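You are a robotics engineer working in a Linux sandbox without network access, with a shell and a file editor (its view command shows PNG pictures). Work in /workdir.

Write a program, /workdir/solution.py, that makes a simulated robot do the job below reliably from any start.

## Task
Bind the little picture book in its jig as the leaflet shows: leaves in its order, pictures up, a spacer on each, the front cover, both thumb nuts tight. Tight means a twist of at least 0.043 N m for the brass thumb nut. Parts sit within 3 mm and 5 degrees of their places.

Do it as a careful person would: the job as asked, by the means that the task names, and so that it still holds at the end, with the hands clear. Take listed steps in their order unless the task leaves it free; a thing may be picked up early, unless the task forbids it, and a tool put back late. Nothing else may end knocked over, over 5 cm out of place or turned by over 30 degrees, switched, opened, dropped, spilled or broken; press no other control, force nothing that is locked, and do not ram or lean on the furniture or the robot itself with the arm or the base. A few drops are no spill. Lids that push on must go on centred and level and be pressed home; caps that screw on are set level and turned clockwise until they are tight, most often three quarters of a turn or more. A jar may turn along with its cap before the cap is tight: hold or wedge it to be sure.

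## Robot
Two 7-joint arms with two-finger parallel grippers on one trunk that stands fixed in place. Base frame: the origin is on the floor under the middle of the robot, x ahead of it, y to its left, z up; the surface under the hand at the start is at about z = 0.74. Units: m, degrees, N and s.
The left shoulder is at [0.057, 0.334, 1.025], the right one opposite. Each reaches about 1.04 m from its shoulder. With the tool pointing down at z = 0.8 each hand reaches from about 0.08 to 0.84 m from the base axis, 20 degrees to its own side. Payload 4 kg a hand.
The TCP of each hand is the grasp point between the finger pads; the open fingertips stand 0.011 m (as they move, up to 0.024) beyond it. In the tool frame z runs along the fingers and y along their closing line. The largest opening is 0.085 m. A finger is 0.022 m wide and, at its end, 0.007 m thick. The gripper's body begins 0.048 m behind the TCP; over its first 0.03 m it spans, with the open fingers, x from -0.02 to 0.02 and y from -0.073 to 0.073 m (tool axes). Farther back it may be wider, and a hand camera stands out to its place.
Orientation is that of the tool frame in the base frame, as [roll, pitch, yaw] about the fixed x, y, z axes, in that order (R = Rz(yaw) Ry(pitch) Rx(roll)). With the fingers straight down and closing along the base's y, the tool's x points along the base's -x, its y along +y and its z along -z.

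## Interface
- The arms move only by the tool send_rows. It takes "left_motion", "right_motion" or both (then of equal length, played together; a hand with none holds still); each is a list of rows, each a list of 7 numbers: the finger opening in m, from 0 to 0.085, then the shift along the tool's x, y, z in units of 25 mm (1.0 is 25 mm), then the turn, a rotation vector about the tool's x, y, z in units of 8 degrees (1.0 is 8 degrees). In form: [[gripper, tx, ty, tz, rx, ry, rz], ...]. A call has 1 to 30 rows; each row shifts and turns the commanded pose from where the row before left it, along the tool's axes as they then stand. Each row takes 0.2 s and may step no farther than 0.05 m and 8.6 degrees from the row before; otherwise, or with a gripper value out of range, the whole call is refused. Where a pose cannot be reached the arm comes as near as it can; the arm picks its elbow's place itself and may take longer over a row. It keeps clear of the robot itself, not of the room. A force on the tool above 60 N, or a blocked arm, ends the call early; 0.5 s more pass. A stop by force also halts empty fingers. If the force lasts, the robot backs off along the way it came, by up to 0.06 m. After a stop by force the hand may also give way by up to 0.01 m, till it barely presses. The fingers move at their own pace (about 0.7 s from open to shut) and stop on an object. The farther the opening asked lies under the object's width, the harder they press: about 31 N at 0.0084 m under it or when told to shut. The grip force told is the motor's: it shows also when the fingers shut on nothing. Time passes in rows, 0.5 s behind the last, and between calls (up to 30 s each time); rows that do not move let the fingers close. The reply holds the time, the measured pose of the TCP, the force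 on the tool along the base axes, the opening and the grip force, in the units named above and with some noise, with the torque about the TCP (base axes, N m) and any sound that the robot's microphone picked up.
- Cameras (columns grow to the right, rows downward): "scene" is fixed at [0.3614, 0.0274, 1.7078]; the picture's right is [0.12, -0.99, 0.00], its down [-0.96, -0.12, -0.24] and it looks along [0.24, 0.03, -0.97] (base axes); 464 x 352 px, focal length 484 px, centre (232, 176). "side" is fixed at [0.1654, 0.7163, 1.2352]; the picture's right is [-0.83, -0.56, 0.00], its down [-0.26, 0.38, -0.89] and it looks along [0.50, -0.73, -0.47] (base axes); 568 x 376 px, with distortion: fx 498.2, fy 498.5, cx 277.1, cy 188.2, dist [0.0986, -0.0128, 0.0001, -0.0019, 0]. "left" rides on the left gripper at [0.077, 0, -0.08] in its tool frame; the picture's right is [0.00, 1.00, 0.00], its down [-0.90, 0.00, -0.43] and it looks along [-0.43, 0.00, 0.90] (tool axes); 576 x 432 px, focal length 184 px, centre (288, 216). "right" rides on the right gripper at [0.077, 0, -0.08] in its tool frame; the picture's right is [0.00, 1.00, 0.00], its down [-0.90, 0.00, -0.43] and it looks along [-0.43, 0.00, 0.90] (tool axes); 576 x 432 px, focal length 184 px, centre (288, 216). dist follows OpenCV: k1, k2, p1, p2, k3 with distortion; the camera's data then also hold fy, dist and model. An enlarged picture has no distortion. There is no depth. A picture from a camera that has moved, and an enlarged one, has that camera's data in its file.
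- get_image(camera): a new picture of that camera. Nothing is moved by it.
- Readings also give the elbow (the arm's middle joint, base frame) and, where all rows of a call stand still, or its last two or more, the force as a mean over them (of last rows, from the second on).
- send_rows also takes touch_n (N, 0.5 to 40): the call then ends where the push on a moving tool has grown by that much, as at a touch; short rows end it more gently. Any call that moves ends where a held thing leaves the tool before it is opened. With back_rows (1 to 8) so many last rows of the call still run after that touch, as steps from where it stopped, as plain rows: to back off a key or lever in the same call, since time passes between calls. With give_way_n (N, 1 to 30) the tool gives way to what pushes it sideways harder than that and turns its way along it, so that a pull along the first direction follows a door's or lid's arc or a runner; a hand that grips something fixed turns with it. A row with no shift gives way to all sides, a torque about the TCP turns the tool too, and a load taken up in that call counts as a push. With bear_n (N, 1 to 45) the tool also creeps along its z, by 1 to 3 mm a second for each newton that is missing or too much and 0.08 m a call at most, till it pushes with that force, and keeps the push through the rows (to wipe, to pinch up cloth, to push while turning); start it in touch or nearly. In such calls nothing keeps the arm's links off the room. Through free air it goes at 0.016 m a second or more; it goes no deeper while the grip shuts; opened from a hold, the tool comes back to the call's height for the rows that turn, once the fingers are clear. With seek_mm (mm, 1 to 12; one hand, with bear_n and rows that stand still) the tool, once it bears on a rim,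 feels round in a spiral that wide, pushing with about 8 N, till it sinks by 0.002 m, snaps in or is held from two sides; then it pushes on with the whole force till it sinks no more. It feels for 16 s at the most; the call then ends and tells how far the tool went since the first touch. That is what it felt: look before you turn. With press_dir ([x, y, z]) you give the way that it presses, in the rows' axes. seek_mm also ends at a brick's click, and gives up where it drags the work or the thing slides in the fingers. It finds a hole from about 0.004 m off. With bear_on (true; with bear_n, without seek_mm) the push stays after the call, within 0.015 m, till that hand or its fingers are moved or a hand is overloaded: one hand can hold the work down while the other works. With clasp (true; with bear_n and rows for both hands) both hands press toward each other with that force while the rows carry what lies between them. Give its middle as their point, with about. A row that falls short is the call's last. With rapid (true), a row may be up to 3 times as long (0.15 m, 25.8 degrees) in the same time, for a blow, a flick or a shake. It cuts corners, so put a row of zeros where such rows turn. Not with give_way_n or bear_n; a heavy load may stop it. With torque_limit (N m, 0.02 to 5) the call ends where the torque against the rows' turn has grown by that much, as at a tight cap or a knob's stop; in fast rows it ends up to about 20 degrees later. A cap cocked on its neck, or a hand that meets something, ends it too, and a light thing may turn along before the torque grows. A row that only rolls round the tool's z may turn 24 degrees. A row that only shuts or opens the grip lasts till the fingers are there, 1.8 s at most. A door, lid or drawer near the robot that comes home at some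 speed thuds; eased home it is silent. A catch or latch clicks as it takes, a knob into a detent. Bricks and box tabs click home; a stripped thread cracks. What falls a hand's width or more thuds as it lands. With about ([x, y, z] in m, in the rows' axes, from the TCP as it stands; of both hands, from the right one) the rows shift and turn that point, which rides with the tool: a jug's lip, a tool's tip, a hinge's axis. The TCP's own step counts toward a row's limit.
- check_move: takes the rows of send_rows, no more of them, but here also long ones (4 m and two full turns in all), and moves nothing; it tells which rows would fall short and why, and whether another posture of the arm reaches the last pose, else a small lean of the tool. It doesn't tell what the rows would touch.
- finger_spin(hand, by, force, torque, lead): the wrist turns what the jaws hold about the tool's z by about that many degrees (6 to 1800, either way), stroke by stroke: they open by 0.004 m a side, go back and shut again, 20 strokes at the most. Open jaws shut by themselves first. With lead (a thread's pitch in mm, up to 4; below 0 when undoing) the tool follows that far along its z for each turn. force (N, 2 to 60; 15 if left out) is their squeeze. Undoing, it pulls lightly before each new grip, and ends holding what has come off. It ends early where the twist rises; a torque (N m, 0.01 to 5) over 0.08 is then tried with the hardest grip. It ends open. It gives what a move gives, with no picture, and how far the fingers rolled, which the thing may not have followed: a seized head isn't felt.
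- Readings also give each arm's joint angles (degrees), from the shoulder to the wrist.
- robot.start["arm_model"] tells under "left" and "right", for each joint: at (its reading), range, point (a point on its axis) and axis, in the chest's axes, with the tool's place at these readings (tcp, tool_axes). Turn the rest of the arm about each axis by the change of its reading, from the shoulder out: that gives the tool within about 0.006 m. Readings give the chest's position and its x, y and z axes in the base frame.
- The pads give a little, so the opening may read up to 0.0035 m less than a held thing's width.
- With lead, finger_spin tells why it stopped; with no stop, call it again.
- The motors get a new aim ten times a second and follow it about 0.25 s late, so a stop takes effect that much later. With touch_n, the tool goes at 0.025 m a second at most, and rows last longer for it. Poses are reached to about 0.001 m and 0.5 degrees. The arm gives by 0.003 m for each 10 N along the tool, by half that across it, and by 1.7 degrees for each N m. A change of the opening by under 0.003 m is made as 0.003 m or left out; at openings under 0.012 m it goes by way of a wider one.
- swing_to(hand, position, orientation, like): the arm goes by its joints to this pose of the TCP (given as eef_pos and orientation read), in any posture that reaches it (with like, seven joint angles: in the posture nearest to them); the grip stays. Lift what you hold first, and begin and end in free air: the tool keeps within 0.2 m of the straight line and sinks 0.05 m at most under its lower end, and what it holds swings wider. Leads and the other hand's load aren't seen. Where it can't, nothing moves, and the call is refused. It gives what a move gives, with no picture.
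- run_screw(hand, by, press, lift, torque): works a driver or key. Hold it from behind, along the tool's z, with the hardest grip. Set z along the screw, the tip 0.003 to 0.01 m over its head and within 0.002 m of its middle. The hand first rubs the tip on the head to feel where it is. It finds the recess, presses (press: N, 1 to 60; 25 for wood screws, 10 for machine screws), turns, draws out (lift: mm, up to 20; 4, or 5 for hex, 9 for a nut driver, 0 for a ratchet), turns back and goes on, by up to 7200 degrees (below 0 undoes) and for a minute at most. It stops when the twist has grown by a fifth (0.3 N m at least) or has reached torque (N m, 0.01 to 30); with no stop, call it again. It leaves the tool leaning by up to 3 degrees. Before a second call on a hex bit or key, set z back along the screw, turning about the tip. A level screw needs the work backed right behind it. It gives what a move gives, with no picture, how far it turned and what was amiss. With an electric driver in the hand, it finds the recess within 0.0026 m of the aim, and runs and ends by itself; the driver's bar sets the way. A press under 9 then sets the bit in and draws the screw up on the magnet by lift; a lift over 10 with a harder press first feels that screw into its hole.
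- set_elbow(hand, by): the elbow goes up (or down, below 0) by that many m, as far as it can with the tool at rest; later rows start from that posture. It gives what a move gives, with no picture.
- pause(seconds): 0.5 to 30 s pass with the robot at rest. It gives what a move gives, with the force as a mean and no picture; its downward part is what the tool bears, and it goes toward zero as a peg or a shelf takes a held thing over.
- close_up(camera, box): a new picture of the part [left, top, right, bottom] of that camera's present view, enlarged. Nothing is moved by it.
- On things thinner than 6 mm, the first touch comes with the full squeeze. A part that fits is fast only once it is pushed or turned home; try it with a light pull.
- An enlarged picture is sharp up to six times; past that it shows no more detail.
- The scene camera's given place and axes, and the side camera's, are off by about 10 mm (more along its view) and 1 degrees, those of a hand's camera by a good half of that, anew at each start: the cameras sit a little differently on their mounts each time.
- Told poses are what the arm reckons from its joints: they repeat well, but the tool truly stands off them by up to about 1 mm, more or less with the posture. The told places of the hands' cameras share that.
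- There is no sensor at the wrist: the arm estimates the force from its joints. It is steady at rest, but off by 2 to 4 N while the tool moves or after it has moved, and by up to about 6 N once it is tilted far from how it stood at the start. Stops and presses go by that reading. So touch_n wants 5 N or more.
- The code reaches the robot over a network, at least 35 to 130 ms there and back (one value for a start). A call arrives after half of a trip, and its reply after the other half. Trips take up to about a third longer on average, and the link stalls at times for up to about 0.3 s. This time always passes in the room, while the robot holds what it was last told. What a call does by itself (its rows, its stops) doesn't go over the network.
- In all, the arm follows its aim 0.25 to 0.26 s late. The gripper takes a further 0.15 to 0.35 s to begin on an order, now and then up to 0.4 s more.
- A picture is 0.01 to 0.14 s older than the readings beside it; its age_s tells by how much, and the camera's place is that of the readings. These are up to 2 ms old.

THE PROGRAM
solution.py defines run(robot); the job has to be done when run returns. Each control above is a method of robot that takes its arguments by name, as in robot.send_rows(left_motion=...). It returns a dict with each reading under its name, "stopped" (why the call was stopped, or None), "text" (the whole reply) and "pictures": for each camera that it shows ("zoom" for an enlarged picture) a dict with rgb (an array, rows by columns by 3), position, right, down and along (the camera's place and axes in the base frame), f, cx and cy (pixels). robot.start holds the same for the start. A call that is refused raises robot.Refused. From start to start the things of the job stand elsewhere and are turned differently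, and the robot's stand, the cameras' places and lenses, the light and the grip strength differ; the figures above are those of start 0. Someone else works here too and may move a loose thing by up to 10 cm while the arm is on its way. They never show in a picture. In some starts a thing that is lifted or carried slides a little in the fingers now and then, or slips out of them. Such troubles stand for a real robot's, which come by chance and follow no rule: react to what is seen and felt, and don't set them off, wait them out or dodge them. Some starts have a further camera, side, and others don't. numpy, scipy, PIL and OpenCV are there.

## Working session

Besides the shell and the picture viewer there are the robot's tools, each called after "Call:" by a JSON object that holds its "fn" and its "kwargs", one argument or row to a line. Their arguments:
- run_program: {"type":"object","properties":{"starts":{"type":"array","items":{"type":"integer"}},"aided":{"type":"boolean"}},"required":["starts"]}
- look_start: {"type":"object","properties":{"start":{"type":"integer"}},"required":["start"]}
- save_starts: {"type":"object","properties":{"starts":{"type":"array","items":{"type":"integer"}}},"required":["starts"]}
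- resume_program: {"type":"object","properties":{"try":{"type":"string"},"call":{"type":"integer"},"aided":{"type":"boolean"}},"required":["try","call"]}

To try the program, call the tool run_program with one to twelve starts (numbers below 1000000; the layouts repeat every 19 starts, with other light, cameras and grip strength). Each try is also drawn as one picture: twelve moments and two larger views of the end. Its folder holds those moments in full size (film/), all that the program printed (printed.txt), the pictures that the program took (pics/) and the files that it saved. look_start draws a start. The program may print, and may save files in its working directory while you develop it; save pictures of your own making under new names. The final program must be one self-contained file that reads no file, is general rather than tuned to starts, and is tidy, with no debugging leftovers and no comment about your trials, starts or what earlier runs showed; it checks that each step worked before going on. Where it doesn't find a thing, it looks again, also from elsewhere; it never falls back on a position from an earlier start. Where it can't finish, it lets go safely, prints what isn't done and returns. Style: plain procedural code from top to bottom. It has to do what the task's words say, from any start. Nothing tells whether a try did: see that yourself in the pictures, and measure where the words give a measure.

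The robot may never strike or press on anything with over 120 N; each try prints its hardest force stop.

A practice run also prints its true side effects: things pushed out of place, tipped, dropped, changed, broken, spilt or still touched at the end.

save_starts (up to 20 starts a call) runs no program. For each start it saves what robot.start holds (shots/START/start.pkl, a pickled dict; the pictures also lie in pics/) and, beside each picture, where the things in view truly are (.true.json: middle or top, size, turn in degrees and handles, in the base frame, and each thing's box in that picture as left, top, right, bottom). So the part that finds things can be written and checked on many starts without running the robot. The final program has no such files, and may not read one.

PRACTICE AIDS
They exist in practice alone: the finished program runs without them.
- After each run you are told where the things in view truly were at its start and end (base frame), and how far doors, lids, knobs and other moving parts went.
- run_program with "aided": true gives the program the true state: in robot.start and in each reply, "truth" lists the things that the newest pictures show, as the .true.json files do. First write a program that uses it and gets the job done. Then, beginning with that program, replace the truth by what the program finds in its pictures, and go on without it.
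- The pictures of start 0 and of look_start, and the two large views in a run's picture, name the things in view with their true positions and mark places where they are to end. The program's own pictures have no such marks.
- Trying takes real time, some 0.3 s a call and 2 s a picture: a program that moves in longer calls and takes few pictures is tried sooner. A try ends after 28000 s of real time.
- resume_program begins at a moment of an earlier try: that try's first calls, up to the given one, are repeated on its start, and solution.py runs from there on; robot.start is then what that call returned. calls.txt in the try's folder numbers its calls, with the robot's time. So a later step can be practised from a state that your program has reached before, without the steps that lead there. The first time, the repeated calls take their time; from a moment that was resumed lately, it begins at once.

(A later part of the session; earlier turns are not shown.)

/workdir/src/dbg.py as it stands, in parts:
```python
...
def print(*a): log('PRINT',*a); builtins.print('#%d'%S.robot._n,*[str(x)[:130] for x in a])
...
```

```bash
cd /workdir && awk '/STATE s9/{f=1} f' runs/019_start15/log.txt | cut -c1-200 | head -170
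```

```text
 490.9 #487 STATE s9
 490.9 #487 STEP -20.0 []
 490.9 #487 PLAN nut ('right', 20, 24, [0, 45, -45, 90, -90, 135])
 494.3 #488   mv r 12 (631.7 -243.0 828.2|-179.5 -24.1 -0.4) err [0.25 0.17 0.13] F [-0.1, 1.6, 2.7] w 0.0264 0.0  
 495.1 #489   mv r 1 (632.2 -243.6 804.4|-179.7 -24.1 -0.2) err [ 0.75 -0.43  0.11] F [0.0, -1.0, 2.7] w 0.0264 0.2  
 495.1 #490 fit218 start_nut nut q 0.88 n 63 (637.9 -241.5 740.0|0.0 -0.0 0.0) d (-0.9 1.7 0.0|-0.0 -0.0 0.0)
 495.9 #491   mv r 1 (631.6 -242.3 791.7|179.9 -24.1 0.1) err [ 1.02 -0.82  0.39] F [0.9, -0.8, 0.6] w 0.0264 0.1  
 497.1 #492   mv r 3 (631.6 -241.2 783.0|179.8 -24.0 0.1) err [ 1.02  0.28 -0.31] F [0.9, 0.1, 2.4] w 0.0264 0.1  
 498.6 #493   mv r 5 (629.9 -241.8 769.2|179.8 -24.0 0.2) err [ 0.23 -0.07 -0.4 ] F [1.5, 1.3, 2.3] w 0.0264 0.1 {'touch_n': 6} 
 500.0 #494   mv r 2 (629.7 -241.7 769.2|179.8 -24.0 0.2) err [ 0.01  0.04 -0.36] F [1.5, 1.2, 2.3] w 0.0137 17.4  
 501.1 #495   mv r 3 (630.7 -242.2 790.1|179.8 -24.0 0.2) err [ 1.01 -0.47  0.58] F [1.4, -0.9, 0.1] w 0.0137 17.4  
 501.1 #496 fit219 in_hand nut q 0.78 n 21 (638.8 -242.1 760.7|0.1 -0.0 -0.0) d (-0.3 0.1 0.0|0.0 -0.0 0.0)
 502.2 #497   mv r 2 (630.2 -242.1 831.4|179.8 -24.0 0.2) err [ 0.41 -0.32  0.21] F [0.6, -0.8, 2.0] w 0.0137 17.7  
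 504.9 #498   mv r 10 (772.2 -30.5 833.7|179.7 -24.1 68.1) err [-0.24  0.4   0.03] F [0.8, -0.3, 0.2] w 0.0137 17.6  
 504.9 #499 fit220 in_hand nut q 0.86 n 25 (775.3 -22.7 804.5|-0.1 -0.1 67.8) d (0.2 0.2 0.0|-0.0 -0.0 0.0) jig: (-10.3 -15.4 43.3|-0.1 -0.1 -22.2)
 504.9 #500 fit221 measure_jig jig q 1.00 n 94 (760.3 -12.2 761.3|0.0 0.0 90.0) d (0.2 -0.4 0.1|0.0 0.0 -0.0)
 504.9 #501 fit222 start_nut posts q 1.00 n 38 (760.3 -12.3 761.3|-0.0 -0.0 90.0) d (-0.1 -0.0 0.0|-0.0 -0.0 -0.0) jig: (-0.1 -0.0 0.0|-0.0 -0.0 -0.0)
 505.9 #502   mv r 1 (778.4 -20.1 831.2|179.7 -24.1 68.0) err [ 0.94 -0.28  1.47] F [2.5, 0.5, 2.2] w 0.0137 17.3  
 507.1 #503   mv r 3 (777.5 -19.1 821.9|179.9 -24.0 68.0) err [0.04 0.72 0.17] F [1.8, 1.2, 1.6] w 0.0137 17.2  
 509.4 #504   mv r 9 (777.8 -19.9 817.7|179.9 -24.2 68.0) err [0.37 0.57 4.12] F [0.0, -0.6, 6.5] w 0.0137 17.1 {'touch_n': 6} 
 513.2 #505   mv r 16 (773.8 -9.1 817.4|179.7 -24.5 -27.7) err [ 0.51 -0.47  0.2 ] F [0.0, -1.9, 5.8] w 0.0132 16.8  
 515.0 #506   mv r 2 (773.8 -9.1 817.4|179.7 -24.5 -27.7) err [ 0.45 -0.42  0.18] F [0.3, -1.0, 1.5] w 0.024 0.0  
 515.7 #507   mv r 1 (773.8 -9.2 817.5|179.7 -24.5 -27.7) err [ 0.41 -0.48  0.26] F [0.2, -1.1, 1.5] w 0.024 0.1  
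 519.7 #509   mv r 16 (776.8 -18.6 814.5|-180.0 -24.3 68.2) err [-1.12  1.15 -2.76] F [1.7, 1.6, 1.8] w 0.024 0.1  
 519.7 #510 fit223 nut_on_post nut q 0.79 n 114 (780.2 -12.3 789.1|0.0 -0.0 0.0) d (-0.4 -0.1 0.5|0.0 -0.0 0.0) jig: (-0.1 -20.0 27.8|0.0 -0.0 -90.0)
 519.7 #510 NUT gap 5.80
 520.7 #511   mv r 1 (777.4 -18.7 818.2|179.7 -23.8 68.3) err [-0.1   0.36 -0.16] F [2.0, 1.3, 2.8] w 0.024 0.1  
 522.1 #512   mv r 2 (777.6 -18.7 818.4|179.7 -23.8 68.3) err [0.11 0.32 0.06] F [2.0, 1.3, 2.8] w 0.0139 17.1  
 525.8 #513   mv r 16 (773.7 -9.3 818.6|179.6 -23.9 -28.1) err [-0.16 -0.41  0.25] F [1.0, -3.8, 4.0] w 0.0139 17.1  
 527.2 #514   mv r 2 (773.2 -8.9 817.9|179.6 -23.9 -28.1) err [-0.64  0.03 -0.47] F [1.0, -1.2, 0.7] w 0.024 0.0  
 531.1 #515   mv r 16 (776.2 -19.6 818.3|-179.9 -23.6 67.9) err [-1.34 -0.53 -0.02] F [1.1, 1.7, 2.0] w 0.024 0.0  
 531.8 #516   mv r 1 (776.3 -19.8 818.3|180.0 -23.6 67.8) err [-1.2  -0.74  0.16] F [1.0, 1.8, 1.9] w 0.024 0.1  
 533.2 #517   mv r 2 (776.5 -19.9 818.4|-179.8 -23.9 67.7) err [-0.88 -0.77  0.24] F [2.5, 2.0, 2.4] w 0.0139 17.2  
 537.0 #518   mv r 16 (772.3 -9.0 818.9|-179.9 -24.1 -27.9) err [-1.36 -0.34  0.72] F [-0.9, -0.2, 2.7] w 0.0137 17.3  
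 538.3 #519   mv r 2 (772.1 -9.1 817.6|-179.9 -24.1 -27.9) err [-1.43 -0.41 -0.65] F [-0.2, 1.5, 1.2] w 0.024 0.0  
 542.1 #520   mv r 16 (775.5 -19.6 818.2|180.0 -24.0 68.1) err [-1.89 -0.12  0.01] F [2.2, 0.6, 1.4] w 0.024 0.0  
 542.8 #521   mv r 1 (776.2 -19.9 818.2|180.0 -24.0 68.0) err [-1.3  -0.84  0.27] F [-1.0, -0.1, 1.2] w 0.024 0.0  
 544.2 #522   mv r 2 (776.2 -20.0 818.3|179.8 -24.1 68.0) err [-1.17 -0.86  0.34] F [1.5, 0.3, 1.1] w 0.0137 17.3  
 547.9 #523   mv r 16 (772.7 -8.9 818.2|179.8 -23.9 -27.7) err [-0.95 -0.28  0.21] F [0.5, -1.0, 1.4] w 0.0132 17.4  
 549.3 #524   mv r 2 (772.6 -8.9 818.3|179.8 -23.9 -27.7) err [-0.95 -0.26  0.29] F [-0.2, -0.2, 1.4] w 0.024 0.0  
 553.0 #525   mv r 16 (775.4 -19.4 818.8|179.7 -24.2 68.1) err [-1.92  0.01  0.76] F [0.9, -0.6, 1.5] w 0.024 0.0  
 553.8 #526   mv r 1 (776.5 -19.1 818.3|179.7 -24.1 68.0) err [-1.   -0.04  0.58] F [0.1, -0.7, 1.9] w 0.024 0.1  
 555.0 #527   mv r 2 (776.7 -19.2 818.1|179.8 -24.1 68.0) err [-0.7  -0.14  0.33] F [0.9, -1.6, 1.5] w 0.0139 17.7  
 558.8 #528   mv r 16 (772.8 -8.9 818.5|180.0 -24.2 -28.2) err [-0.99 -0.19  0.69] F [-2.3, -2.8, 0.8] w 0.0139 17.8  
 560.1 #529   mv r 2 (772.5 -7.9 818.7|180.0 -24.2 -28.1) err [-1.19  0.83  0.82] F [-0.7, 0.6, 0.6] w 0.024 0.0  
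 563.9 #530   mv r 16 (775.8 -18.7 818.8|-179.8 -24.3 67.9) err [-1.49  0.6   0.84] F [2.3, 1.4, 1.3] w 0.024 0.1  
 565.4 #531   mv r 1 (776.9 -18.9 819.6|-179.8 -24.3 67.9) err [-0.6   0.16  2.1 ] F [1.3, 0.2, 0.8] w 0.024 0.0  
 567.5 #532   mv r 2 (776.8 -18.7 818.7|-179.9 -24.2 68.0) err [-0.64  0.34  0.99] F [0.9, -0.9, 0.9] w 0.0139 17.8  
 571.2 #533   mv r 16 (773.0 -8.8 819.1|180.0 -24.0 -28.1) err [-0.85 -0.04  1.29] F [-0.6, -2.6, 3.8] w 0.0137 17.8  
 572.6 #534   mv r 2 (772.4 -7.9 818.2|180.0 -24.0 -28.0) err [-1.37  0.87  0.26] F [-0.9, -0.2, 1.4] w 0.0236 0.0  
 573.3 #535   mv r 1 (772.4 -7.9 818.3|180.0 -24.0 -28.0) err [-1.23  0.78  0.33] F [-0.8, -0.2, 1.4] w 0.0236 0.1  
 577.5 #537   mv r 17 (776.0 -19.6 818.5|180.0 -24.2 68.4) err [-1.25 -0.23  0.5 ] F [-1.1, 0.9, 0.1] w 0.0236 0.0  
 577.5 #538 fit224 nut_on_post nut q 0.83 n 120 (779.4 -12.2 787.2|0.0 -0.0 0.0) d (-0.9 0.1 -0.7|0.0 -0.0 0.0) jig: (0.1 -19.1 26.0|0.0 -0.0 -90.0)
 577.5 #538 NUT gap 3.99
 578.4 #539   mv r 1 (775.7 -19.3 817.3|-180.0 -24.2 68.3) err [-0.93 -0.36  0.76] F [-1.3, 1.4, 0.0] w 0.0236 0.2  
 579.7 #540   mv r 2 (775.8 -19.7 817.6|179.7 -24.2 68.3) err [-0.74 -0.73  0.98] F [2.4, 0.0, 1.7] w 0.0137 17.4  
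 583.5 #541   mv r 16 (771.4 -8.6 817.5|-179.7 -24.1 -28.1) err [-1.44 -0.02  0.79] F [1.4, -1.3, 3.9] w 0.0132 17.5  
 584.9 #542   mv r 2 (770.5 -8.5 816.2|179.9 -23.7 -27.9) err [-2.19  0.08 -0.59] F [-1.5, 1.5, 1.5] w 0.024 0.1  
 588.8 #543   mv r 16 (774.4 -19.4 816.5|180.0 -24.1 68.1) err [-2.1   0.01 -0.23] F [1.7, 0.2, 0.6] w 0.024 0.1  
 589.5 #544   mv r 1 (774.3 -19.3 816.6|179.9 -24.1 68.1) err [-2.33 -0.36  0.27] F [1.7, 0.2, 0.6] w 0.024 0.1  
 590.9 #545   mv r 2 (775.6 -20.0 817.2|180.0 -23.9 67.8) err [-0.8  -1.03  0.85] F [4.5, -0.8, 2.6] w 0.0139 17.7  
 594.6 #546   mv r 16 (771.5 -8.5 817.7|-179.9 -23.8 -28.1) err [-1.32 -0.07  1.26] F [0.3, -0.4, 1.4] w 0.0139 17.1  
 596.0 #547   mv r 2 (771.1 -7.6 817.6|180.0 -23.8 -28.1) err [-1.59  0.84  1.04] F [-1.5, 1.3, 2.3] w 0.0244 0.1  
 599.7 #548   mv r 16 (774.3 -19.3 817.2|-179.9 -24.0 68.1) err [-1.97  0.07  0.53] F [0.8, -0.1, 1.8] w 0.0244 0.1  
 600.5 #549   mv r 1 (775.3 -18.6 816.5|-179.9 -24.0 68.0) err [-1.33  0.34  0.39] F [0.4, 0.7, 1.0] w 0.0244 0.1  
 601.8 #550   mv r 2 (775.7 -18.9 817.0|179.7 -24.0 68.0) err [-0.8   0.    0.85] F [3.0, -0.5, 1.0] w 0.0139 17.9  
 605.6 #551   mv r 16 (771.9 -8.6 817.0|179.9 -24.2 -28.1) err [-1.08 -0.05  0.76] F [-0.4, -3.5, 2.8] w 0.0132 17.1  
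 606.9 #552   mv r 2 (771.7 -7.9 816.9|-179.8 -23.9 -27.8) err [-1.18  0.65  0.59] F [-0.3, -0.2, 3.5] w 0.024 0.0  
 610.7 #553   mv r 16 (774.8 -18.6 817.3|-179.8 -23.9 68.0) err [-1.58  0.53  0.93] F [2.1, 0.2, 2.0] w 0.024 0.1  
 611.4 #554   mv r 1 (775.6 -17.9 816.8|-179.8 -23.9 67.9) err [-1.03  1.04  0.9 ] F [1.6, -0.1, 1.5] w 0.024 0.2  
 612.8 #555   mv r 2 (776.2 -18.2 817.0|179.9 -23.9 67.8) err [-0.33  0.63  1.01] F [2.3, -1.2, 2.3] w 0.0139 18.1  
 616.5 #556   mv r 16 (772.5 -9.2 817.5|179.9 -24.2 -27.9) err [-0.61 -0.56  1.41] F [1.7, -4.2, 1.3] w 0.0137 17.8  
 617.9 #557   mv r 2 (772.2 -7.3 817.5|-179.7 -23.8 -28.1) err [-0.85  1.39  1.27] F [0.0, -0.5, 1.8] w 0.024 0.1  
 621.8 #558   mv r 16 (775.5 -18.1 817.4|180.0 -24.0 68.1) err [-0.93  0.82  1.04] F [2.0, 0.9, -0.3] w 0.024 0.1  
 622.6 #559   mv r 1 (775.4 -18.3 816.5|-180.0 -24.0 68.0) err [-1.23  0.64  0.81] F [1.4, 0.8, 0.0] w 0.024 0.0  
 623.9 #560   mv r 2 (776.4 -18.0 816.4|179.8 -24.1 68.0) err [-0.11  0.87  0.63] F [1.8, 1.1, 0.7] w 0.0139 17.7  
 627.7 #561   mv r 16 (772.8 -8.9 817.6|180.0 -24.1 -28.1) err [-0.29 -0.26  1.77] F [1.7, -3.4, 2.0] w 0.0139 17.7  
 629.0 #562   mv r 2 (772.5 -7.1 816.6|180.0 -24.1 -28.1) err [-0.56  1.56  0.59] F [-2.1, 0.1, 1.1] w 0.024 0.0  
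 629.8 #563   mv r 1 (772.6 -7.1 816.7|180.0 -24.1 -28.1) err [-0.4   1.41  0.63] F [-2.2, 0.2, 1.1] w 0.024 0.0  
 634.0 #565   mv r 17 (775.5 -18.0 817.2|-179.8 -24.0 68.1) err [-0.75  0.94  1.07] F [2.7, -1.3, 2.8] w 0.024 0.0  
 634.0 #566 fit225 nut_on_post nut q 0.76 n 110 (779.0 -11.8 785.5|-0.0 -0.0 -0.0) d (-0.3 0.4 -0.6|-0.0 -0.0 -0.0) jig: (0.4 -18.7 24.3|-0.0 -0.0 -90.0)
 634.0 #566 NUT gap 2.27
 634.9 #567   mv r 1 (775.9 -16.9 815.7|-179.8 -24.0 68.1) err [-0.39  1.66  0.87] F [1.1, -0.7, 2.4] w 0.024 0.0  
 636.4 #568   mv r 2 (776.4 -17.0 816.2|179.9 -24.1 68.1) err [0.15 1.39 1.29] F [2.3, -0.2, 1.7] w 0.0132 17.5  
 640.2 #569   mv r 16 (773.2 -9.5 816.8|179.9 -24.1 -27.9) err [ 0.31 -1.11  1.76] F [2.1, -2.8, 2.2] w 0.0132 17.5  
 641.9 #570   mv r 2 (771.8 -8.0 815.7|180.0 -24.1 -27.9) err [-1.12  0.5   0.48] F [-0.3, -0.5, 2.2] w 0.024 0.0  
 646.4 #571   mv r 16 (774.9 -17.7 815.4|179.8 -24.0 67.9) err [-1.43  0.63  0.13] F [1.4, 0.7, 2.4] w 0.024 0.1  
 647.2 #572   mv r 1 (775.8 -17.8 814.8|179.8 -24.0 67.9) err [-0.49  0.76  0.19] F [0.4, -0.3, 2.1] w 0.024 0.0  
 648.5 #573   mv r 2 (776.0 -18.3 815.3|179.8 -24.0 68.3) err [-0.24  0.18  0.67] F [2.7, -0.1, 1.1] w 0.0139 17.3  
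 652.3 #574   mv r 16 (772.3 -9.1 815.8|-179.9 -24.3 -28.1) err [-0.38 -0.78  1.1 ] F [2.7, -1.2, 3.9] w 0.0137 17.7  
 653.6 #575   mv r 2 (770.9 -7.6 814.8|-179.9 -23.8 -27.8) err [-1.75  0.79 -0.01] F [-1.5, 0.5, 0.9] w 0.024 0.1  
 657.4 #576   mv r 16 (774.7 -18.5 814.6|180.0 -24.1 68.3) err [-1.54  0.18 -0.21] F [0.6, 2.3, 0.9] w 0.024 0.1  
 658.2 #577   mv r 1 (774.9 -19.0 814.6|180.0 -24.0 68.1) err [-1.39 -0.44  0.2 ] F [0.5, 1.6, 1.2] w 0.024 0.1  
 659.5 #578   mv r 2 (775.9 -19.1 815.2|-180.0 -23.8 67.9) err [-0.25 -0.5   0.78] F [2.1, 0.5, 2.4] w 0.0139 18.0  
 663.3 #579   mv r 16 (771.9 -9.1 815.7|-179.7 -24.3 -28.2) err [-0.61 -0.89  1.2 ] F [3.9, -2.0, 1.7] w 0.0139 17.9  
 664.6 #580   mv r 2 (770.6 -8.4 815.0|179.9 -23.9 -28.0) err [-1.85 -0.1   0.38] F [0.5, -1.1, 1.0] w 0.024 0.0  
 668.4 #581   mv r 16 (774.1 -19.1 814.7|179.9 -23.9 68.3) err [-2.15 -0.21  0.04] F [1.3, 0.0, 2.8] w 0.024 0.0  
 669.1 #582   mv r 1 (773.9 -19.2 814.3|179.9 -23.9 68.1) err [-2.39 -0.64  0.11] F [2.2, 0.4, 3.2] w 0.024 0.3  
 670.5 #583   mv r 2 (774.8 -19.6 814.9|179.6 -24.0 68.0) err [-1.25 -0.98  0.7 ] F [4.4, -0.4, 3.7] w 0.0132 17.3  
 674.4 #584   mv r 16 (770.9 -8.4 815.1|-179.9 -23.9 -27.9) err [-1.56 -0.4   0.83] F [1.9, -2.9, 0.9] w 0.0132 17.3  
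 675.7 #585   mv r 2 (770.7 -7.6 815.0|-179.9 -23.9 -27.9) err [-1.6   0.44  0.65] F [-0.3, 0.4, 0.9] w 0.024 0.1  
 679.5 #586   mv r 16 (774.0 -18.9 815.0|179.9 -24.2 68.0) err [-1.95  0.14  0.58] F [-0.3, 0.2, 1.0] w 0.024 0.1  
 680.2 #587   mv r 1 (774.8 -18.0 815.2|179.8 -24.2 67.9) err [-1.49  0.56  1.23] F [-0.3, -0.1, 0.7] w 0.024 0.1  
 681.6 #588   mv r 2 (775.5 -18.9 814.7|179.8 -23.9 68.2) err [-0.64 -0.4   0.6 ] F [3.0, -0.7, 1.6] w 0.0139 18.0  
 685.3 #589   mv r 16 (771.5 -8.5 815.4|179.7 -24.0 -27.6) err [-1.12 -0.33  1.24] F [1.7, -2.9, 3.2] w 0.0139 17.8  
 686.7 #590   mv r 2 (771.4 -7.4 814.8|179.9 -23.8 -27.8) err [-1.11  0.8   0.52] F [-0.1, -0.7, 0.8] w 0.024 0.0  
 687.4 #591   mv r 1 (771.5 -7.4 815.1|179.9 -23.8 -27.8) err [-0.9   0.72  0.77] F [-0.1, -0.7, 0.8] w 0.024 0.1  
 691.2 #593   mv r 16 (774.0 -17.8 815.3|180.0 -24.2 68.1) err [-1.98  1.06  0.89] F [0.7, 0.4, 1.4] w 0.024 0.1  
 691.2 #594 fit226 nut_on_post nut q 0.67 n 97 (779.2 -12.0 785.3|-0.0 -0.0 0.0) d (0.2 -0.2 0.9|-0.0 -0.0 0.0) jig: (0.3 -18.9 24.1|-0.0 -0.0 -90.0)
 691.2 #594 NUT gap 2.08
 692.1 #595   mv r 1 (775.1 -17.7 814.8|179.9 -24.1 68.0) err [-1.36  1.01  0.16] F [0.8, 0.4, 2.4] w 0.024 0.2  
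 693.5 #596   mv r 2 (775.8 -17.9 814.7|179.8 -24.1 67.9) err [-0.52  0.71  0.05] F [2.0, -0.7, 3.1] w 0.0139 17.5  
 697.2 #597   mv r 16 (772.3 -8.4 815.7|179.9 -23.8 -28.1) err [-0.64 -0.04  1.04] F [-0.5, -4.6, 2.5] w 0.0139 17.5  
 698.6 #598   mv r 2 (772.0 -7.4 815.8|179.9 -23.8 -28.1) err [-0.88  0.96  1.04] F [-0.8, -0.8, 1.8] w 0.024 0.1  
 702.3 #599   mv r 16 (774.7 -18.0 816.2|-180.0 -24.4 68.2) err [-1.49  0.7   1.33] F [2.1, -0.1, 3.5] w 0.024 0.0  
 703.1 #600   mv r 1 (775.7 -17.2 815.3|-180.0 -24.3 68.0) err [-0.76  1.51  0.88] F [1.3, -2.1, 2.6] w 0.024 0.0  
 704.6 #601   mv r 2 (776.2 -18.3 815.3|180.0 -24.2 68.0) err [-0.18  0.26  0.79] F [1.2, -3.4, 2.6] w 0.0132 17.1  
 708.4 #602   mv r 16 (772.7 -9.0 815.5|-179.8 -24.0 -28.4) err [-0.24 -0.55  0.91] F [1.5, -2.9, 2.3] w 0.0132 17.5  
 709.5 #603   mv r 2 (772.9 -8.2 815.1|-179.9 -24.0 -28.1) err [-0.02  0.31  0.42] F [-0.5, -0.1, 1.5] w 0.024 0.0  
 713.3 #604   mv r 16 (776.2 -19.2 816.3|179.9 -24.0 68.2) err [-0.19 -0.64  1.58] F [1.2, 0.3, 2.0] w 0.024 0.0  
 714.1 #605   mv r 1 (776.2 -19.4 814.9|179.9 -24.0 68.0) err [-0.26 -0.69  0.69] F [1.3, -0.1, 1.9] w 0.024 0.1  
 715.4 #606   mv r 2 (776.2 -19.3 814.8|179.9 -24.0 68.0) err [-0.23 -0.52  0.52] F [1.2, -0.2, 2.2] w 0.0139 17.8  
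 719.2 #607   mv r 16 (771.8 -8.8 814.8|-179.8 -23.9 -27.9) err [-0.84 -0.33  0.47] F [-0.5, 0.7, 1.1] w 0.0139 17.2  
 720.5 #608   mv r 2 (771.8 -8.8 814.9|-179.8 -23.9 -27.9) err [-0.75 -0.3   0.52] F [-0.6, 1.0, 1.1] w 0.024 0.0  
 724.3 #609   mv r 16 (775.1 -19.0 814.5|-180.0 -24.3 68.2) err [-1.39 -0.02  0.07] F [1.3, -1.1, 3.1] w 0.024 0.1  
 725.0 #610   mv r 1 (775.2 -19.7 814.5|179.9 -24.2 68.1) err [-1.26 -0.99  0.5 ] F [0.9, -1.5, 3.0] w 0.024 0.0  
 726.4 #611   mv r 2 (775.3 -19.6 814.7|179.9 -24.3 68.1) err [-1.03 -0.79  0.65] F [0.9, -1.2, 3.0] w 0.0139 18.1  
 730.1 #612   mv r 16 (771.6 -8.2 815.2|179.8 -24.2 -28.2) err [-1.    0.08  1.09] F [-1.8, -1.0, 2.5] w 0.0137 17.4  
 731.3 #613   mv r 2 (771.6 -8.2 815.3|179.8 -24.2 -28.2) err [-0.9   0.07  1.08] F [-1.5, -0.9, 2.4] w 0.0236 0.0  
 735.1 #614   mv r 16 (775.4 -19.2 815.8|179.7 -24.1 68.1) err [-0.83 -0.12  1.47] F [1.6, 0.2, 1.3] w 0.0236 0.0  
 735.8 #615   mv r 1 (775.5 -19.5 815.4|179.8 -24.0 68.0) err [-0.96 -0.79  1.62] F [1.8, 0.3, 1.8] w 0.0236 0.1  
 737.2 #616   mv r 2 (775.4 -19.5 814.5|179.7 -24.1 68.0) err [-0.96 -0.71  0.56] F [2.0, 0.5, 2.4] w 0.0137 17.2  
 741.7 #617   mv r 16 (771.4 -8.4 814.7|-179.8 -23.9 -28.0) err [-1.22 -0.08  0.7 ] F [2.3, -0.3, 3.2] w 0.0137 16.2  
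 744.2 #618   mv r 2 (770.5 -8.6 815.1|-179.8 -23.9 -27.9) err [-2.   -0.27  1.03] F [-0.5, 0.3, 1.0] w 0.024 0.0  
 744.9 #619   mv r 1 (770.6 -8.6 815.1|-179.8 -23.9 -27.9) err [-1.7  -0.24  0.93] F [-0.5, 0.3, 1.0] w 0.024 0.1  
 748.8 #621   mv r 16 (775.1 -19.2 815.4|-180.0 -24.1 67.9) err [-1.27  0.14  1.13] F [1.0, 1.6, 3.5] w 0.024 0.0  
 748.8 #622 fit227 nut_on_post nut q 0.58 n 84 (779.1 -11.8 784.5|0.0 -0.0 0.0) d (-0.1 0.2 0.2|0.0 -0.0 0.0) jig: (0.5 -18.9 23.3|0.0 -0.0 -90.0)
 748.8 #622 NUT gap 1.26
 749.6 #623   mv r 1 (775.6 -17.6 815.1|179.9 -24.0 67.9) err [-0.79  0.93  1.28] F [1.8, 1.3, 2.0] w 0.024 0.1  
 751.0 #624   mv r 2 (776.1 -18.0 815.0|179.8 -24.0 67.9) err [-0.21  0.44  1.05] F [2.0, 0.0, 2.3] w 0.0139 17.3  
 754.7 #625   mv r 16 (772.1 -9.1 816.3|-179.7 -24.3 -28.4) err [-0.74 -0.83  2.25] F [1.9, -1.5, 2.6] w 0.0139 17.6  
 755.9 #626   mv r 2 (771.1 -7.4 814.5|179.9 -24.0 -27.7) err [-1.66  0.95  0.22] F [-0.4, -0.6, 1.3] w 0.024 0.0  
 759.6 #627   mv r 16 (774.1 -18.0 814.8|-180.0 -24.3 68.2) err [-2.21  0.64  0.5 ] F [0.5, -0.2, 1.7] w 0.024 0.0  
 760.4 #628   mv r 1 (775.1 -18.4 814.5|180.0 -24.2 68.1) err [-1.29  0.13  0.9 ] F [0.4, -0.8, 1.7] w 0.024 0.1  
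 761.7 #629   mv r 2 (775.9 -18.5 814.5|180.0 -23.9 67.8) err [-0.36  0.02  0.81] F [2.7, -2.3, 2.3] w 0.0137 18.2  
 765.5 #630   mv r 16 (770.4 -7.5 815.1|180.0 -23.7 -27.9) err [-2.32  0.69  1.33] F [-1.5, -1.4, 2.9] w 0.0139 17.2  
 766.8 #631   mv r 2 (771.6 -7.2 814.7|-179.7 -24.0 -28.0) err [-0.89  0.92  0.79] F [-0.9, -1.1, 2.7] w 0.0236 0.0  
 770.7 #632   mv r 16 (774.7 -18.1 814.4|179.8 -24.1 68.0) err [-1.4   0.75  0.41] F [0.8, 0.0, 3.3] w 0.0236 0.0  
 771.5 #633   mv r 1 (776.0 -18.4 814.9|179.7 -24.1 68.0) err [-0.39  0.13  1.51] F [1.0, -1.3, 1.9] w 0.0236 0.1  
 772.9 #634   mv r 2 (775.7 -18.2 814.4|179.7 -24.0 67.9) err [-0.65  0.32  0.86] F [1.0, -3.3, 1.6] w 0.0132 17.6  
 777.0 #635   mv r 16 (769.9 -6.5 819.4|179.8 -24.3 -27.6) err [-2.84  1.75  5.77] F [-2.3, -1.8, 3.2] w 0.0076 0.9  stopped in row 16 (right hand): the held thing left the tool; the commanded pose is
 777.0 #635 PRINT Setback: the right hand was stopped: stopped in row 16 (right hand): the held thing left the tool; the commanded pose is now the measured one
 777.0 #635 STATE e635
 778.5 #636   mv r 2 (770.4 -6.8 818.9|179.8 -24.3 -27.7) err [ 0.5 -0.3 -0.5] F [-1.7, -1.3, 0.8] w 0.0096 0.1  
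 779.4 #637   mv r 2 (770.1 -6.8 832.4|179.8 -24.3 -27.7) err [ 0.15 -0.27 -0.72] F [0.1, -1.1, 0.3] w 0.0096 0.0  
 781.7 #638   mv r 8 (760.8 -59.9 876.8|-179.7 -16.2 21.6) err [ 0.53 -0.66 -0.61] F [0.0, 0.4, 3.3] w 0.0852 0.1  
 781.7 #639 fit228 measure_jig jig q 0.98 n 234 (759.7 -12.9 761.6|0.0 0.1 90.5) d (-0.7 0.6 0.3|0.0 0.1 0.5)
 782.9 #640   mv r 3 (780.7 -12.4 899.8|-179.8 -15.9 23.8) err [ 0.08 -0.16 -0.2 ] F [-0.1, -1.2, 2.1] w 0.0852 0.0  
 782.9 #641 wide641
 782.9 #642 fit229 spot nut q 0.40 n 29 (769.5 -19.2 737.0|-0.0 -0.0 0.0) d (1.5 -1.2 0.0|-0.0 -0.0 0.0) jig: (-6.3 -9.7 -24.6|-0.0 -0.0 -90.5)
 782.9 #642 fit230 spot nut q 0.99 n 71 (780.2 -11.7 783.4|-0.0 0.0 0.0) d (12.2 6.3 46.4|-0.0 0.0 0.0) jig: (1.0 -20.5 21.8|-0.0 0.0 -90.5)
 782.9 #643 fit231 spot nut q 0.36 n 26 (716.7 9.4 737.0|0.0 -0.0 0.0) d (-1.8 1.9 0.0|0.0 -0.0 0.0)
 782.9 #643 fit232 spot nut q 0.38 n 27 (718.4 9.4 740.6|0.0 -0.0 0.0) d (-0.1 1.9 3.6|0.0 -0.0 0.0)
 782.9 #644 fit233 spot nut q 0.26 n 12 (697.4 -190.6 737.0|-0.0 -0.0 0.0) d (-1.6 -1.6 0.0|-0.0 -0.0 0.0)
 782.9 #644 fit234 spot nut q 0.26 n 12 (699.0 -188.3 740.1|-0.0 -0.0 -0.0) d (-0.0 0.7 3.1|-0.0 -0.0 -0.0)
 782.9 #645 fit235 spot nut q 0.14 n 11 (675.2 263.8 737.0|0.0 -0.0 0.0) d (-1.3 1.3 0.0|0.0 -0.0 0.0)
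 782.9 #645 fit236 spot nut q 0.13 n 10 (678.0 259.5 741.2|0.0 -0.0 -0.0) d (1.5 -3.0 4.2|0.0 -0.0 -0.0)
 782.9 #646 fit237 spot nut q 0.39 n 28 (668.4 7.4 737.0|0.0 -0.0 0.0) d (-5.1 -0.1 0.0|0.0 -0.0 0.0)
 782.9 #646 fit238 spot nut q 0.39 n 28 (671.8 7.3 742.7|0.0 -0.0 0.0) d (-1.7 -0.2 5.7|0.0 -0.0 0.0)
 784.8 #647   mv r 1 (780.0 -12.5 878.7|-179.8 -16.0 24.2) err [-0.15 -0.78 -0.71] F [-0.5, -0.5, 2.3] w 0.0852 0.1  
```

View /workdir/start0/pics/000_side.png

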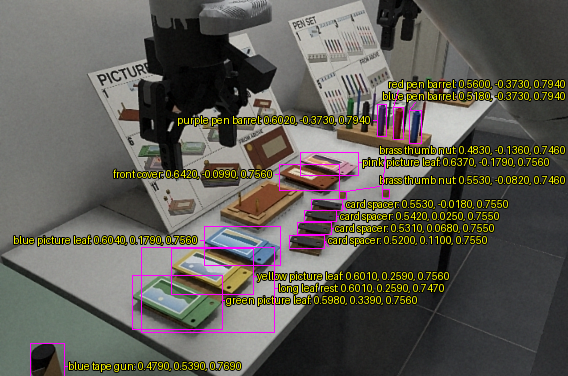

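```bash
cd /workdir && tail -c 2500 runs/019_start0/printed.txt; echo; ls runs/019_start0/film runs/019_start0/pics | head -40; tail -3 runs/019_start0/calls.txt; cat shots/0/pics/000_scene.true.json | python3 -c "
import json,sys
for x in json.load(sys.stdin): print(x)" | cut -c1-250
```

```text
#456 Setback: the thumb nut does not get tight
#496 Setback: the thumb nut cannot be made out from close by
#537 Setback: the thumb nut cannot be made out from close by
#578 Setback: the thumb nut cannot be made out from close by
#619 Setback: the thumb nut cannot be made out from close by
#660 Setback: the thumb nut cannot be made out from close by
#701 Setback: the thumb nut cannot be made out from close by
#853 Setback: the thumb nut does not get tight
#855 Not finished: the thumb nuts (a thumb nut could not be screwed on).

runs/019_start0/film:
00_0s.png
01_43s.png
02_78s.png
03_117s.png
04_163s.png
05_228s.png
06_396s.png
07_659s.png
08_878s.png
09_1028s.png
10_1214s.png
11_1397s.png

runs/019_start0/pics:
000_left.json
000_left.png
000_right.json
000_right.png
000_scene.json
000_scene.png
000_side.json
000_side.png
008_zoom.json
008_zoom.png
009_zoom.json
009_zoom.png
010_zoom.json
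010_zoom.png
014_zoom.json
014_zoom.png
016_zoom.json
016_zoom.png
017_zoom.json
017_zoom.png
018_zoom.json
018_zoom.png
019_zoom.json
019_zoom.png
020_zoom.json
854 1391.9 s send_rows
855 1393.3 s send_rows
856 1397.2 s send_rows
time_s
things
```

```bash
cd /workdir && grep -h "in_stack\|measure_jig\|NUT" runs/019_start0/log.txt | cut -c1-200 | tail -50; cat src/e7.py src/e8.py
```

```text
 243.9 #243 fit122 in_stack spacer q 0.76 n 55 (659.3 87.6 772.5|0.0 0.9 90.2) d (0.5 0.5 0.4|0.0 0.9 0.1) jig: (0.5 0.5 11.4|0.0 0.9 0.1)
 258.8 #257 fit126 measure_jig jig q 0.67 n 56 (659.8 87.1 761.0|0.0 -0.0 90.1) d (-0.0 0.0 -0.0|0.0 -0.0 0.1)
 265.3 #264 fit128 measure_jig jig q 1.00 n 203 (660.0 87.2 761.2|0.0 0.0 90.0) d (0.1 -0.2 0.2|0.0 0.0 -0.1)
 265.3 #265 fit129 in_stack yellow q 0.99 n 284 (659.5 88.2 775.2|0.1 0.2 90.3) d (1.0 0.5 0.5|0.1 0.2 0.3) jig: (1.0 0.5 14.0|0.1 0.2 0.3)
 277.6 #279 fit133 measure_jig jig q 1.00 n 180 (660.0 87.1 761.0|0.0 -0.0 90.1) d (-0.1 0.0 -0.2|0.0 -0.0 0.0)
 283.9 #286 fit135 measure_jig jig q 1.00 n 202 (660.2 87.2 761.1|0.0 0.0 90.1) d (0.1 -0.1 0.0|0.0 0.0 0.0)
 283.9 #287 fit136 in_stack spacer q 0.99 n 74 (659.9 87.3 776.9|-0.1 2.6 90.2) d (0.0 0.3 0.3|-0.1 2.6 0.1) jig: (0.0 0.3 15.8|-0.1 2.6 0.1)
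 298.7 #301 fit140 measure_jig jig q 0.62 n 52 (660.1 87.2 761.1|-0.0 0.0 90.1) d (-0.0 0.0 0.1|-0.0 0.0 -0.0)
 304.6 #308 fit142 measure_jig jig q 1.00 n 202 (660.1 87.2 761.3|0.0 0.0 90.0) d (-0.0 0.1 0.2|0.0 0.0 -0.0)
 304.6 #309 fit143 in_stack cover q 0.95 n 247 (660.5 88.1 779.1|0.1 0.3 90.2) d (0.9 -0.4 -0.1|0.1 0.3 0.1) jig: (0.9 -0.4 17.9|0.1 0.3 0.1)
 318.8 #322 fit147 measure_jig jig q 0.99 n 116 (659.5 87.7 761.2|0.0 -0.0 90.1) d (0.6 0.6 -0.0|0.0 -0.0 0.1)
 333.8 #332 NUT gap 5.45
 403.7 #340 NUT gap 4.21
 471.6 #348 NUT gap 2.04
 535.6 #356 NUT gap 1.17
 557.5 #364 NUT gap 1.01
 579.6 #372 NUT gap 0.56
 601.4 #380 NUT gap 0.93
 623.2 #388 NUT gap 0.77
 644.8 #396 NUT gap 0.95
 666.9 #404 NUT gap 0.86
 688.8 #412 NUT gap 1.41
 711.0 #420 NUT gap 1.46
 732.6 #428 NUT gap 0.86
 754.4 #436 NUT gap 0.85
 776.2 #444 NUT gap 0.81
 798.6 #452 NUT gap 0.79
 818.1 #460 fit165 measure_jig jig q 0.95 n 128 (659.6 87.3 761.3|-0.0 -0.0 90.0) d (-0.5 -0.2 0.1|-0.0 -0.0 -0.1)
 852.9 #501 fit207 measure_jig jig q 0.95 n 128 (659.2 87.4 761.4|-0.0 -0.0 90.0) d (0.1 0.4 0.1|-0.0 -0.0 0.0)
 888.5 #542 fit249 measure_jig jig q 0.94 n 127 (659.4 87.5 761.5|-0.0 -0.0 90.0) d (0.1 -0.1 0.1|-0.0 -0.0 -0.0)
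 923.7 #583 fit291 measure_jig jig q 0.94 n 127 (659.7 87.6 761.4|-0.0 -0.0 90.0) d (0.1 -0.3 -0.1|-0.0 -0.0 0.0)
 958.9 #624 fit333 measure_jig jig q 0.95 n 160 (659.5 87.8 761.2|-0.0 -0.0 90.0) d (0.2 0.2 -0.1|-0.0 -0.0 -0.0)
 994.1 #665 fit375 measure_jig jig q 0.95 n 128 (659.0 87.5 761.4|-0.0 -0.0 90.0) d (-0.2 0.5 0.2|-0.0 -0.0 0.0)
1029.5 #706 fit417 measure_jig jig q 0.94 n 127 (659.3 87.6 761.4|-0.0 -0.0 90.0) d (0.0 -0.3 -0.0|-0.0 -0.0 -0.0)
1047.8 #729 NUT gap 0.95
1070.2 #737 NUT gap 1.22
1091.7 #745 NUT gap 0.50
1113.6 #753 NUT gap 1.38
1134.8 #761 NUT gap 0.84
1156.2 #769 NUT gap 0.36
1177.7 #777 NUT gap 1.22
1199.6 #785 NUT gap 0.77
1221.5 #793 NUT gap 0.72
1242.8 #801 NUT gap 0.46
1264.5 #809 NUT gap 0.73
1286.6 #817 NUT gap 0.91
1308.4 #825 NUT gap 1.30
1330.2 #833 NUT gap 1.22
1352.3 #841 NUT gap 0.96
1373.8 #849 NUT gap 0.78
def nut_grip(heading, lean, inset=0.2):
    corner = np.array([-(PAD - inset * lean), 0, 2.5])
    tcp = corner - downward(0, lean) @ (-PAD, 0, fingertip(2 * NUT_R * MM))
    return pose(rot("z", heading)) @ pose(downward(0, lean), tcp * MM)
def brief(r): return ' | '.join(l for l in r['text'].split('\n') if not any(k in l for k in ('left_','chest','elbow','joint','_pos','ft_force','time_s')))
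def run(robot):
    load_state(robot,'017_start0/n2')
    hand='right'; lean=20; H=30
    N=shift(.680,.0875,.787)
    set_jaw(hand,.024)
    for k in range(22):
        move(hand,N@nut_grip(H+48,lean))
        r=fit(look(hand,corners('nut',N,14)),['nut'],N@shift(z=-.0002 if N[2,3]>.7838 else 0),(3,3,.3,.1,.1,.1),(2.5,1.5,.8,.6)); N=pose(p=r.pose[:3,3])
        if k%4==0:
            move(hand,N@nut_grip(H+48,lean,0.1))
            S.reading=robot.finger_spin(hand=hand,by=12,force=15,torque=.08); S.aim[hand]=tool(hand)
            log('PROBE',brief(S.reading),truth('nut')[0])
            set_jaw(hand,.024)
        move(hand,N@nut_grip(H+48,lean))
        set_jaw(hand,.010)
        stop=follow(hand,[N@nut_grip(H+48-d,lean) for d in range(6,97,6)])
        w=opening(hand); F=S.reading[hand+'_ft_force']
        set_jaw(hand,.024)
        t=truth()
        log('STROKE',k,stop,w,F,_show(N),[x[1:3] for x in t if 'nut' in x[0] or 'jig' in x[0] or 'front' in x[0]])
        follow(hand,[N@nut_grip(a,lean) for a in np.linspace(H-48,H+48,13)[1:]])
def brief(r): return ' | '.join(l for l in r['text'].split('\n') if not any(k in l for k in ('left_','chest','elbow','joint','_pos','ft_force')))
def run(robot):
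    load_state(robot,'014_start0/n2')
    hand='right'
    for tq in (.08,.1,.13,.16,.2,.3,.45,.7):
        S.reading=robot.finger_spin(hand=hand,by=90,force=15,torque=tq,lead=.8)
        print(tq,brief(S.reading))
        print(truth('nut')[0],truth('jig'),truth('front'))
```

```bash
cd /workdir && python3 -c "
import json
d=json.load(open('shots/0/pics/000_scene.true.json'))
for x in d['things']: print(x)" | cut -c1-250; cat start0/pics/*.json | head -0; ls start0 start0/pics
```

```text
{'name': 'blue picture leaf', 'centre': [0.604, 0.179, 0.756], 'size': [0.116, 0.056, 0.005], 'yaw': 2.0, 'tilt': 0, 'foot_top_z': [0.754, 0.758], 'box': [145, 142, 180, 201]}
{'name': 'card spacer', 'centre': [0.52, 0.11, 0.755], 'size': [0.021, 0.056, 0.002], 'yaw': -76.0, 'tilt': 0, 'foot_top_z': [0.754, 0.756], 'box': [184, 202, 198, 232]}
{'name': 'pink picture leaf', 'centre': [0.637, -0.179, 0.756], 'size': [0.116, 0.056, 0.005], 'yaw': -3.0, 'tilt': 0, 'foot_top_z': [0.754, 0.758], 'box': [326, 146, 361, 205]}
{'name': 'card spacer', 'centre': [0.531, 0.068, 0.755], 'size': [0.021, 0.056, 0.002], 'yaw': -76.0, 'tilt': 0, 'foot_top_z': [0.754, 0.756], 'box': [207, 199, 221, 229]}
{'name': 'green picture leaf', 'centre': [0.598, 0.339, 0.756], 'size': [0.116, 0.056, 0.005], 'yaw': 2.0, 'tilt': 0, 'foot_top_z': [0.754, 0.758], 'box': [63, 136, 101, 195]}
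{'name': 'card spacer', 'centre': [0.542, 0.025, 0.755], 'size': [0.021, 0.056, 0.002], 'yaw': -76.0, 'tilt': 0, 'foot_top_z': [0.754, 0.756], 'box': [229, 197, 243, 226]}
{'name': 'yellow picture leaf', 'centre': [0.601, 0.259, 0.756], 'size': [0.116, 0.056, 0.005], 'yaw': 2.0, 'tilt': 0, 'foot_top_z': [0.754, 0.758], 'box': [104, 139, 140, 198]}
{'name': 'card spacer', 'centre': [0.553, -0.018, 0.755], 'size': [0.021, 0.056, 0.002], 'yaw': -76.0, 'tilt': 0, 'foot_top_z': [0.754, 0.756], 'box': [251, 194, 266, 223]}
{'name': 'front cover', 'centre': [0.642, -0.099, 0.756], 'size': [0.116, 0.056, 0.004], 'yaw': -3.0, 'tilt': 0, 'foot_top_z': [0.754, 0.758], 'box': [285, 139, 321, 200]}
{'name': 'brass thumb nut', 'centre': [0.553, -0.082, 0.746], 'size': [0.014, 0.013, 0.012], 'yaw': 14.0, 'tilt': 0, 'foot_top_z': [0.74, 0.752], 'box': [287, 209, 295, 217]}
{'name': 'brass thumb nut', 'centre': [0.483, -0.136, 0.746], 'size': [0.014, 0.013, 0.012], 'yaw': 113.0, 'tilt': 0, 'foot_top_z': [0.74, 0.752], 'box': [311, 248, 320, 256]}
{'name': 'long leaf rest', 'centre': [0.601, 0.259, 0.747], 'size': [0.208, 0.096, 0.014], 'yaw': -88.0, 'tilt': 0, 'foot_top_z': [0.74, 0.754], 'box': [68, 145, 171, 197]}
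{'name': 'blue pen barrel', 'centre': [0.518, -0.373, 0.794], 'size': [0.016, 0.018, 0.098], 'yaw': -90.0, 'tilt': 0, 'foot_top_z': [0.745, 0.843]}
{'name': 'red pen barrel', 'centre': [0.56, -0.373, 0.794], 'size': [0.016, 0.018, 0.098], 'yaw': -90.0, 'tilt': 0, 'foot_top_z': [0.745, 0.843]}
{'name': 'blue tape gun', 'centre': [0.479, 0.539, 0.769], 'size': [0.307, 0.125, 0.058], 'yaw': 10.0, 'tilt': 0, 'foot_top_z': [0.74, 0.798], 'handles': [[0.39, 0.506, 0.769]]}
{'name': 'purple pen barrel', 'centre': [0.602, -0.373, 0.794], 'size': [0.016, 0.018, 0.098], 'yaw': -90.0, 'tilt': 0, 'foot_top_z': [0.745, 0.843]}
start0:
pics

start0/pics:
000_left.json
000_left.png
000_right.json
000_right.png
000_scene.json
000_scene.png
000_side.json
000_side.png
```

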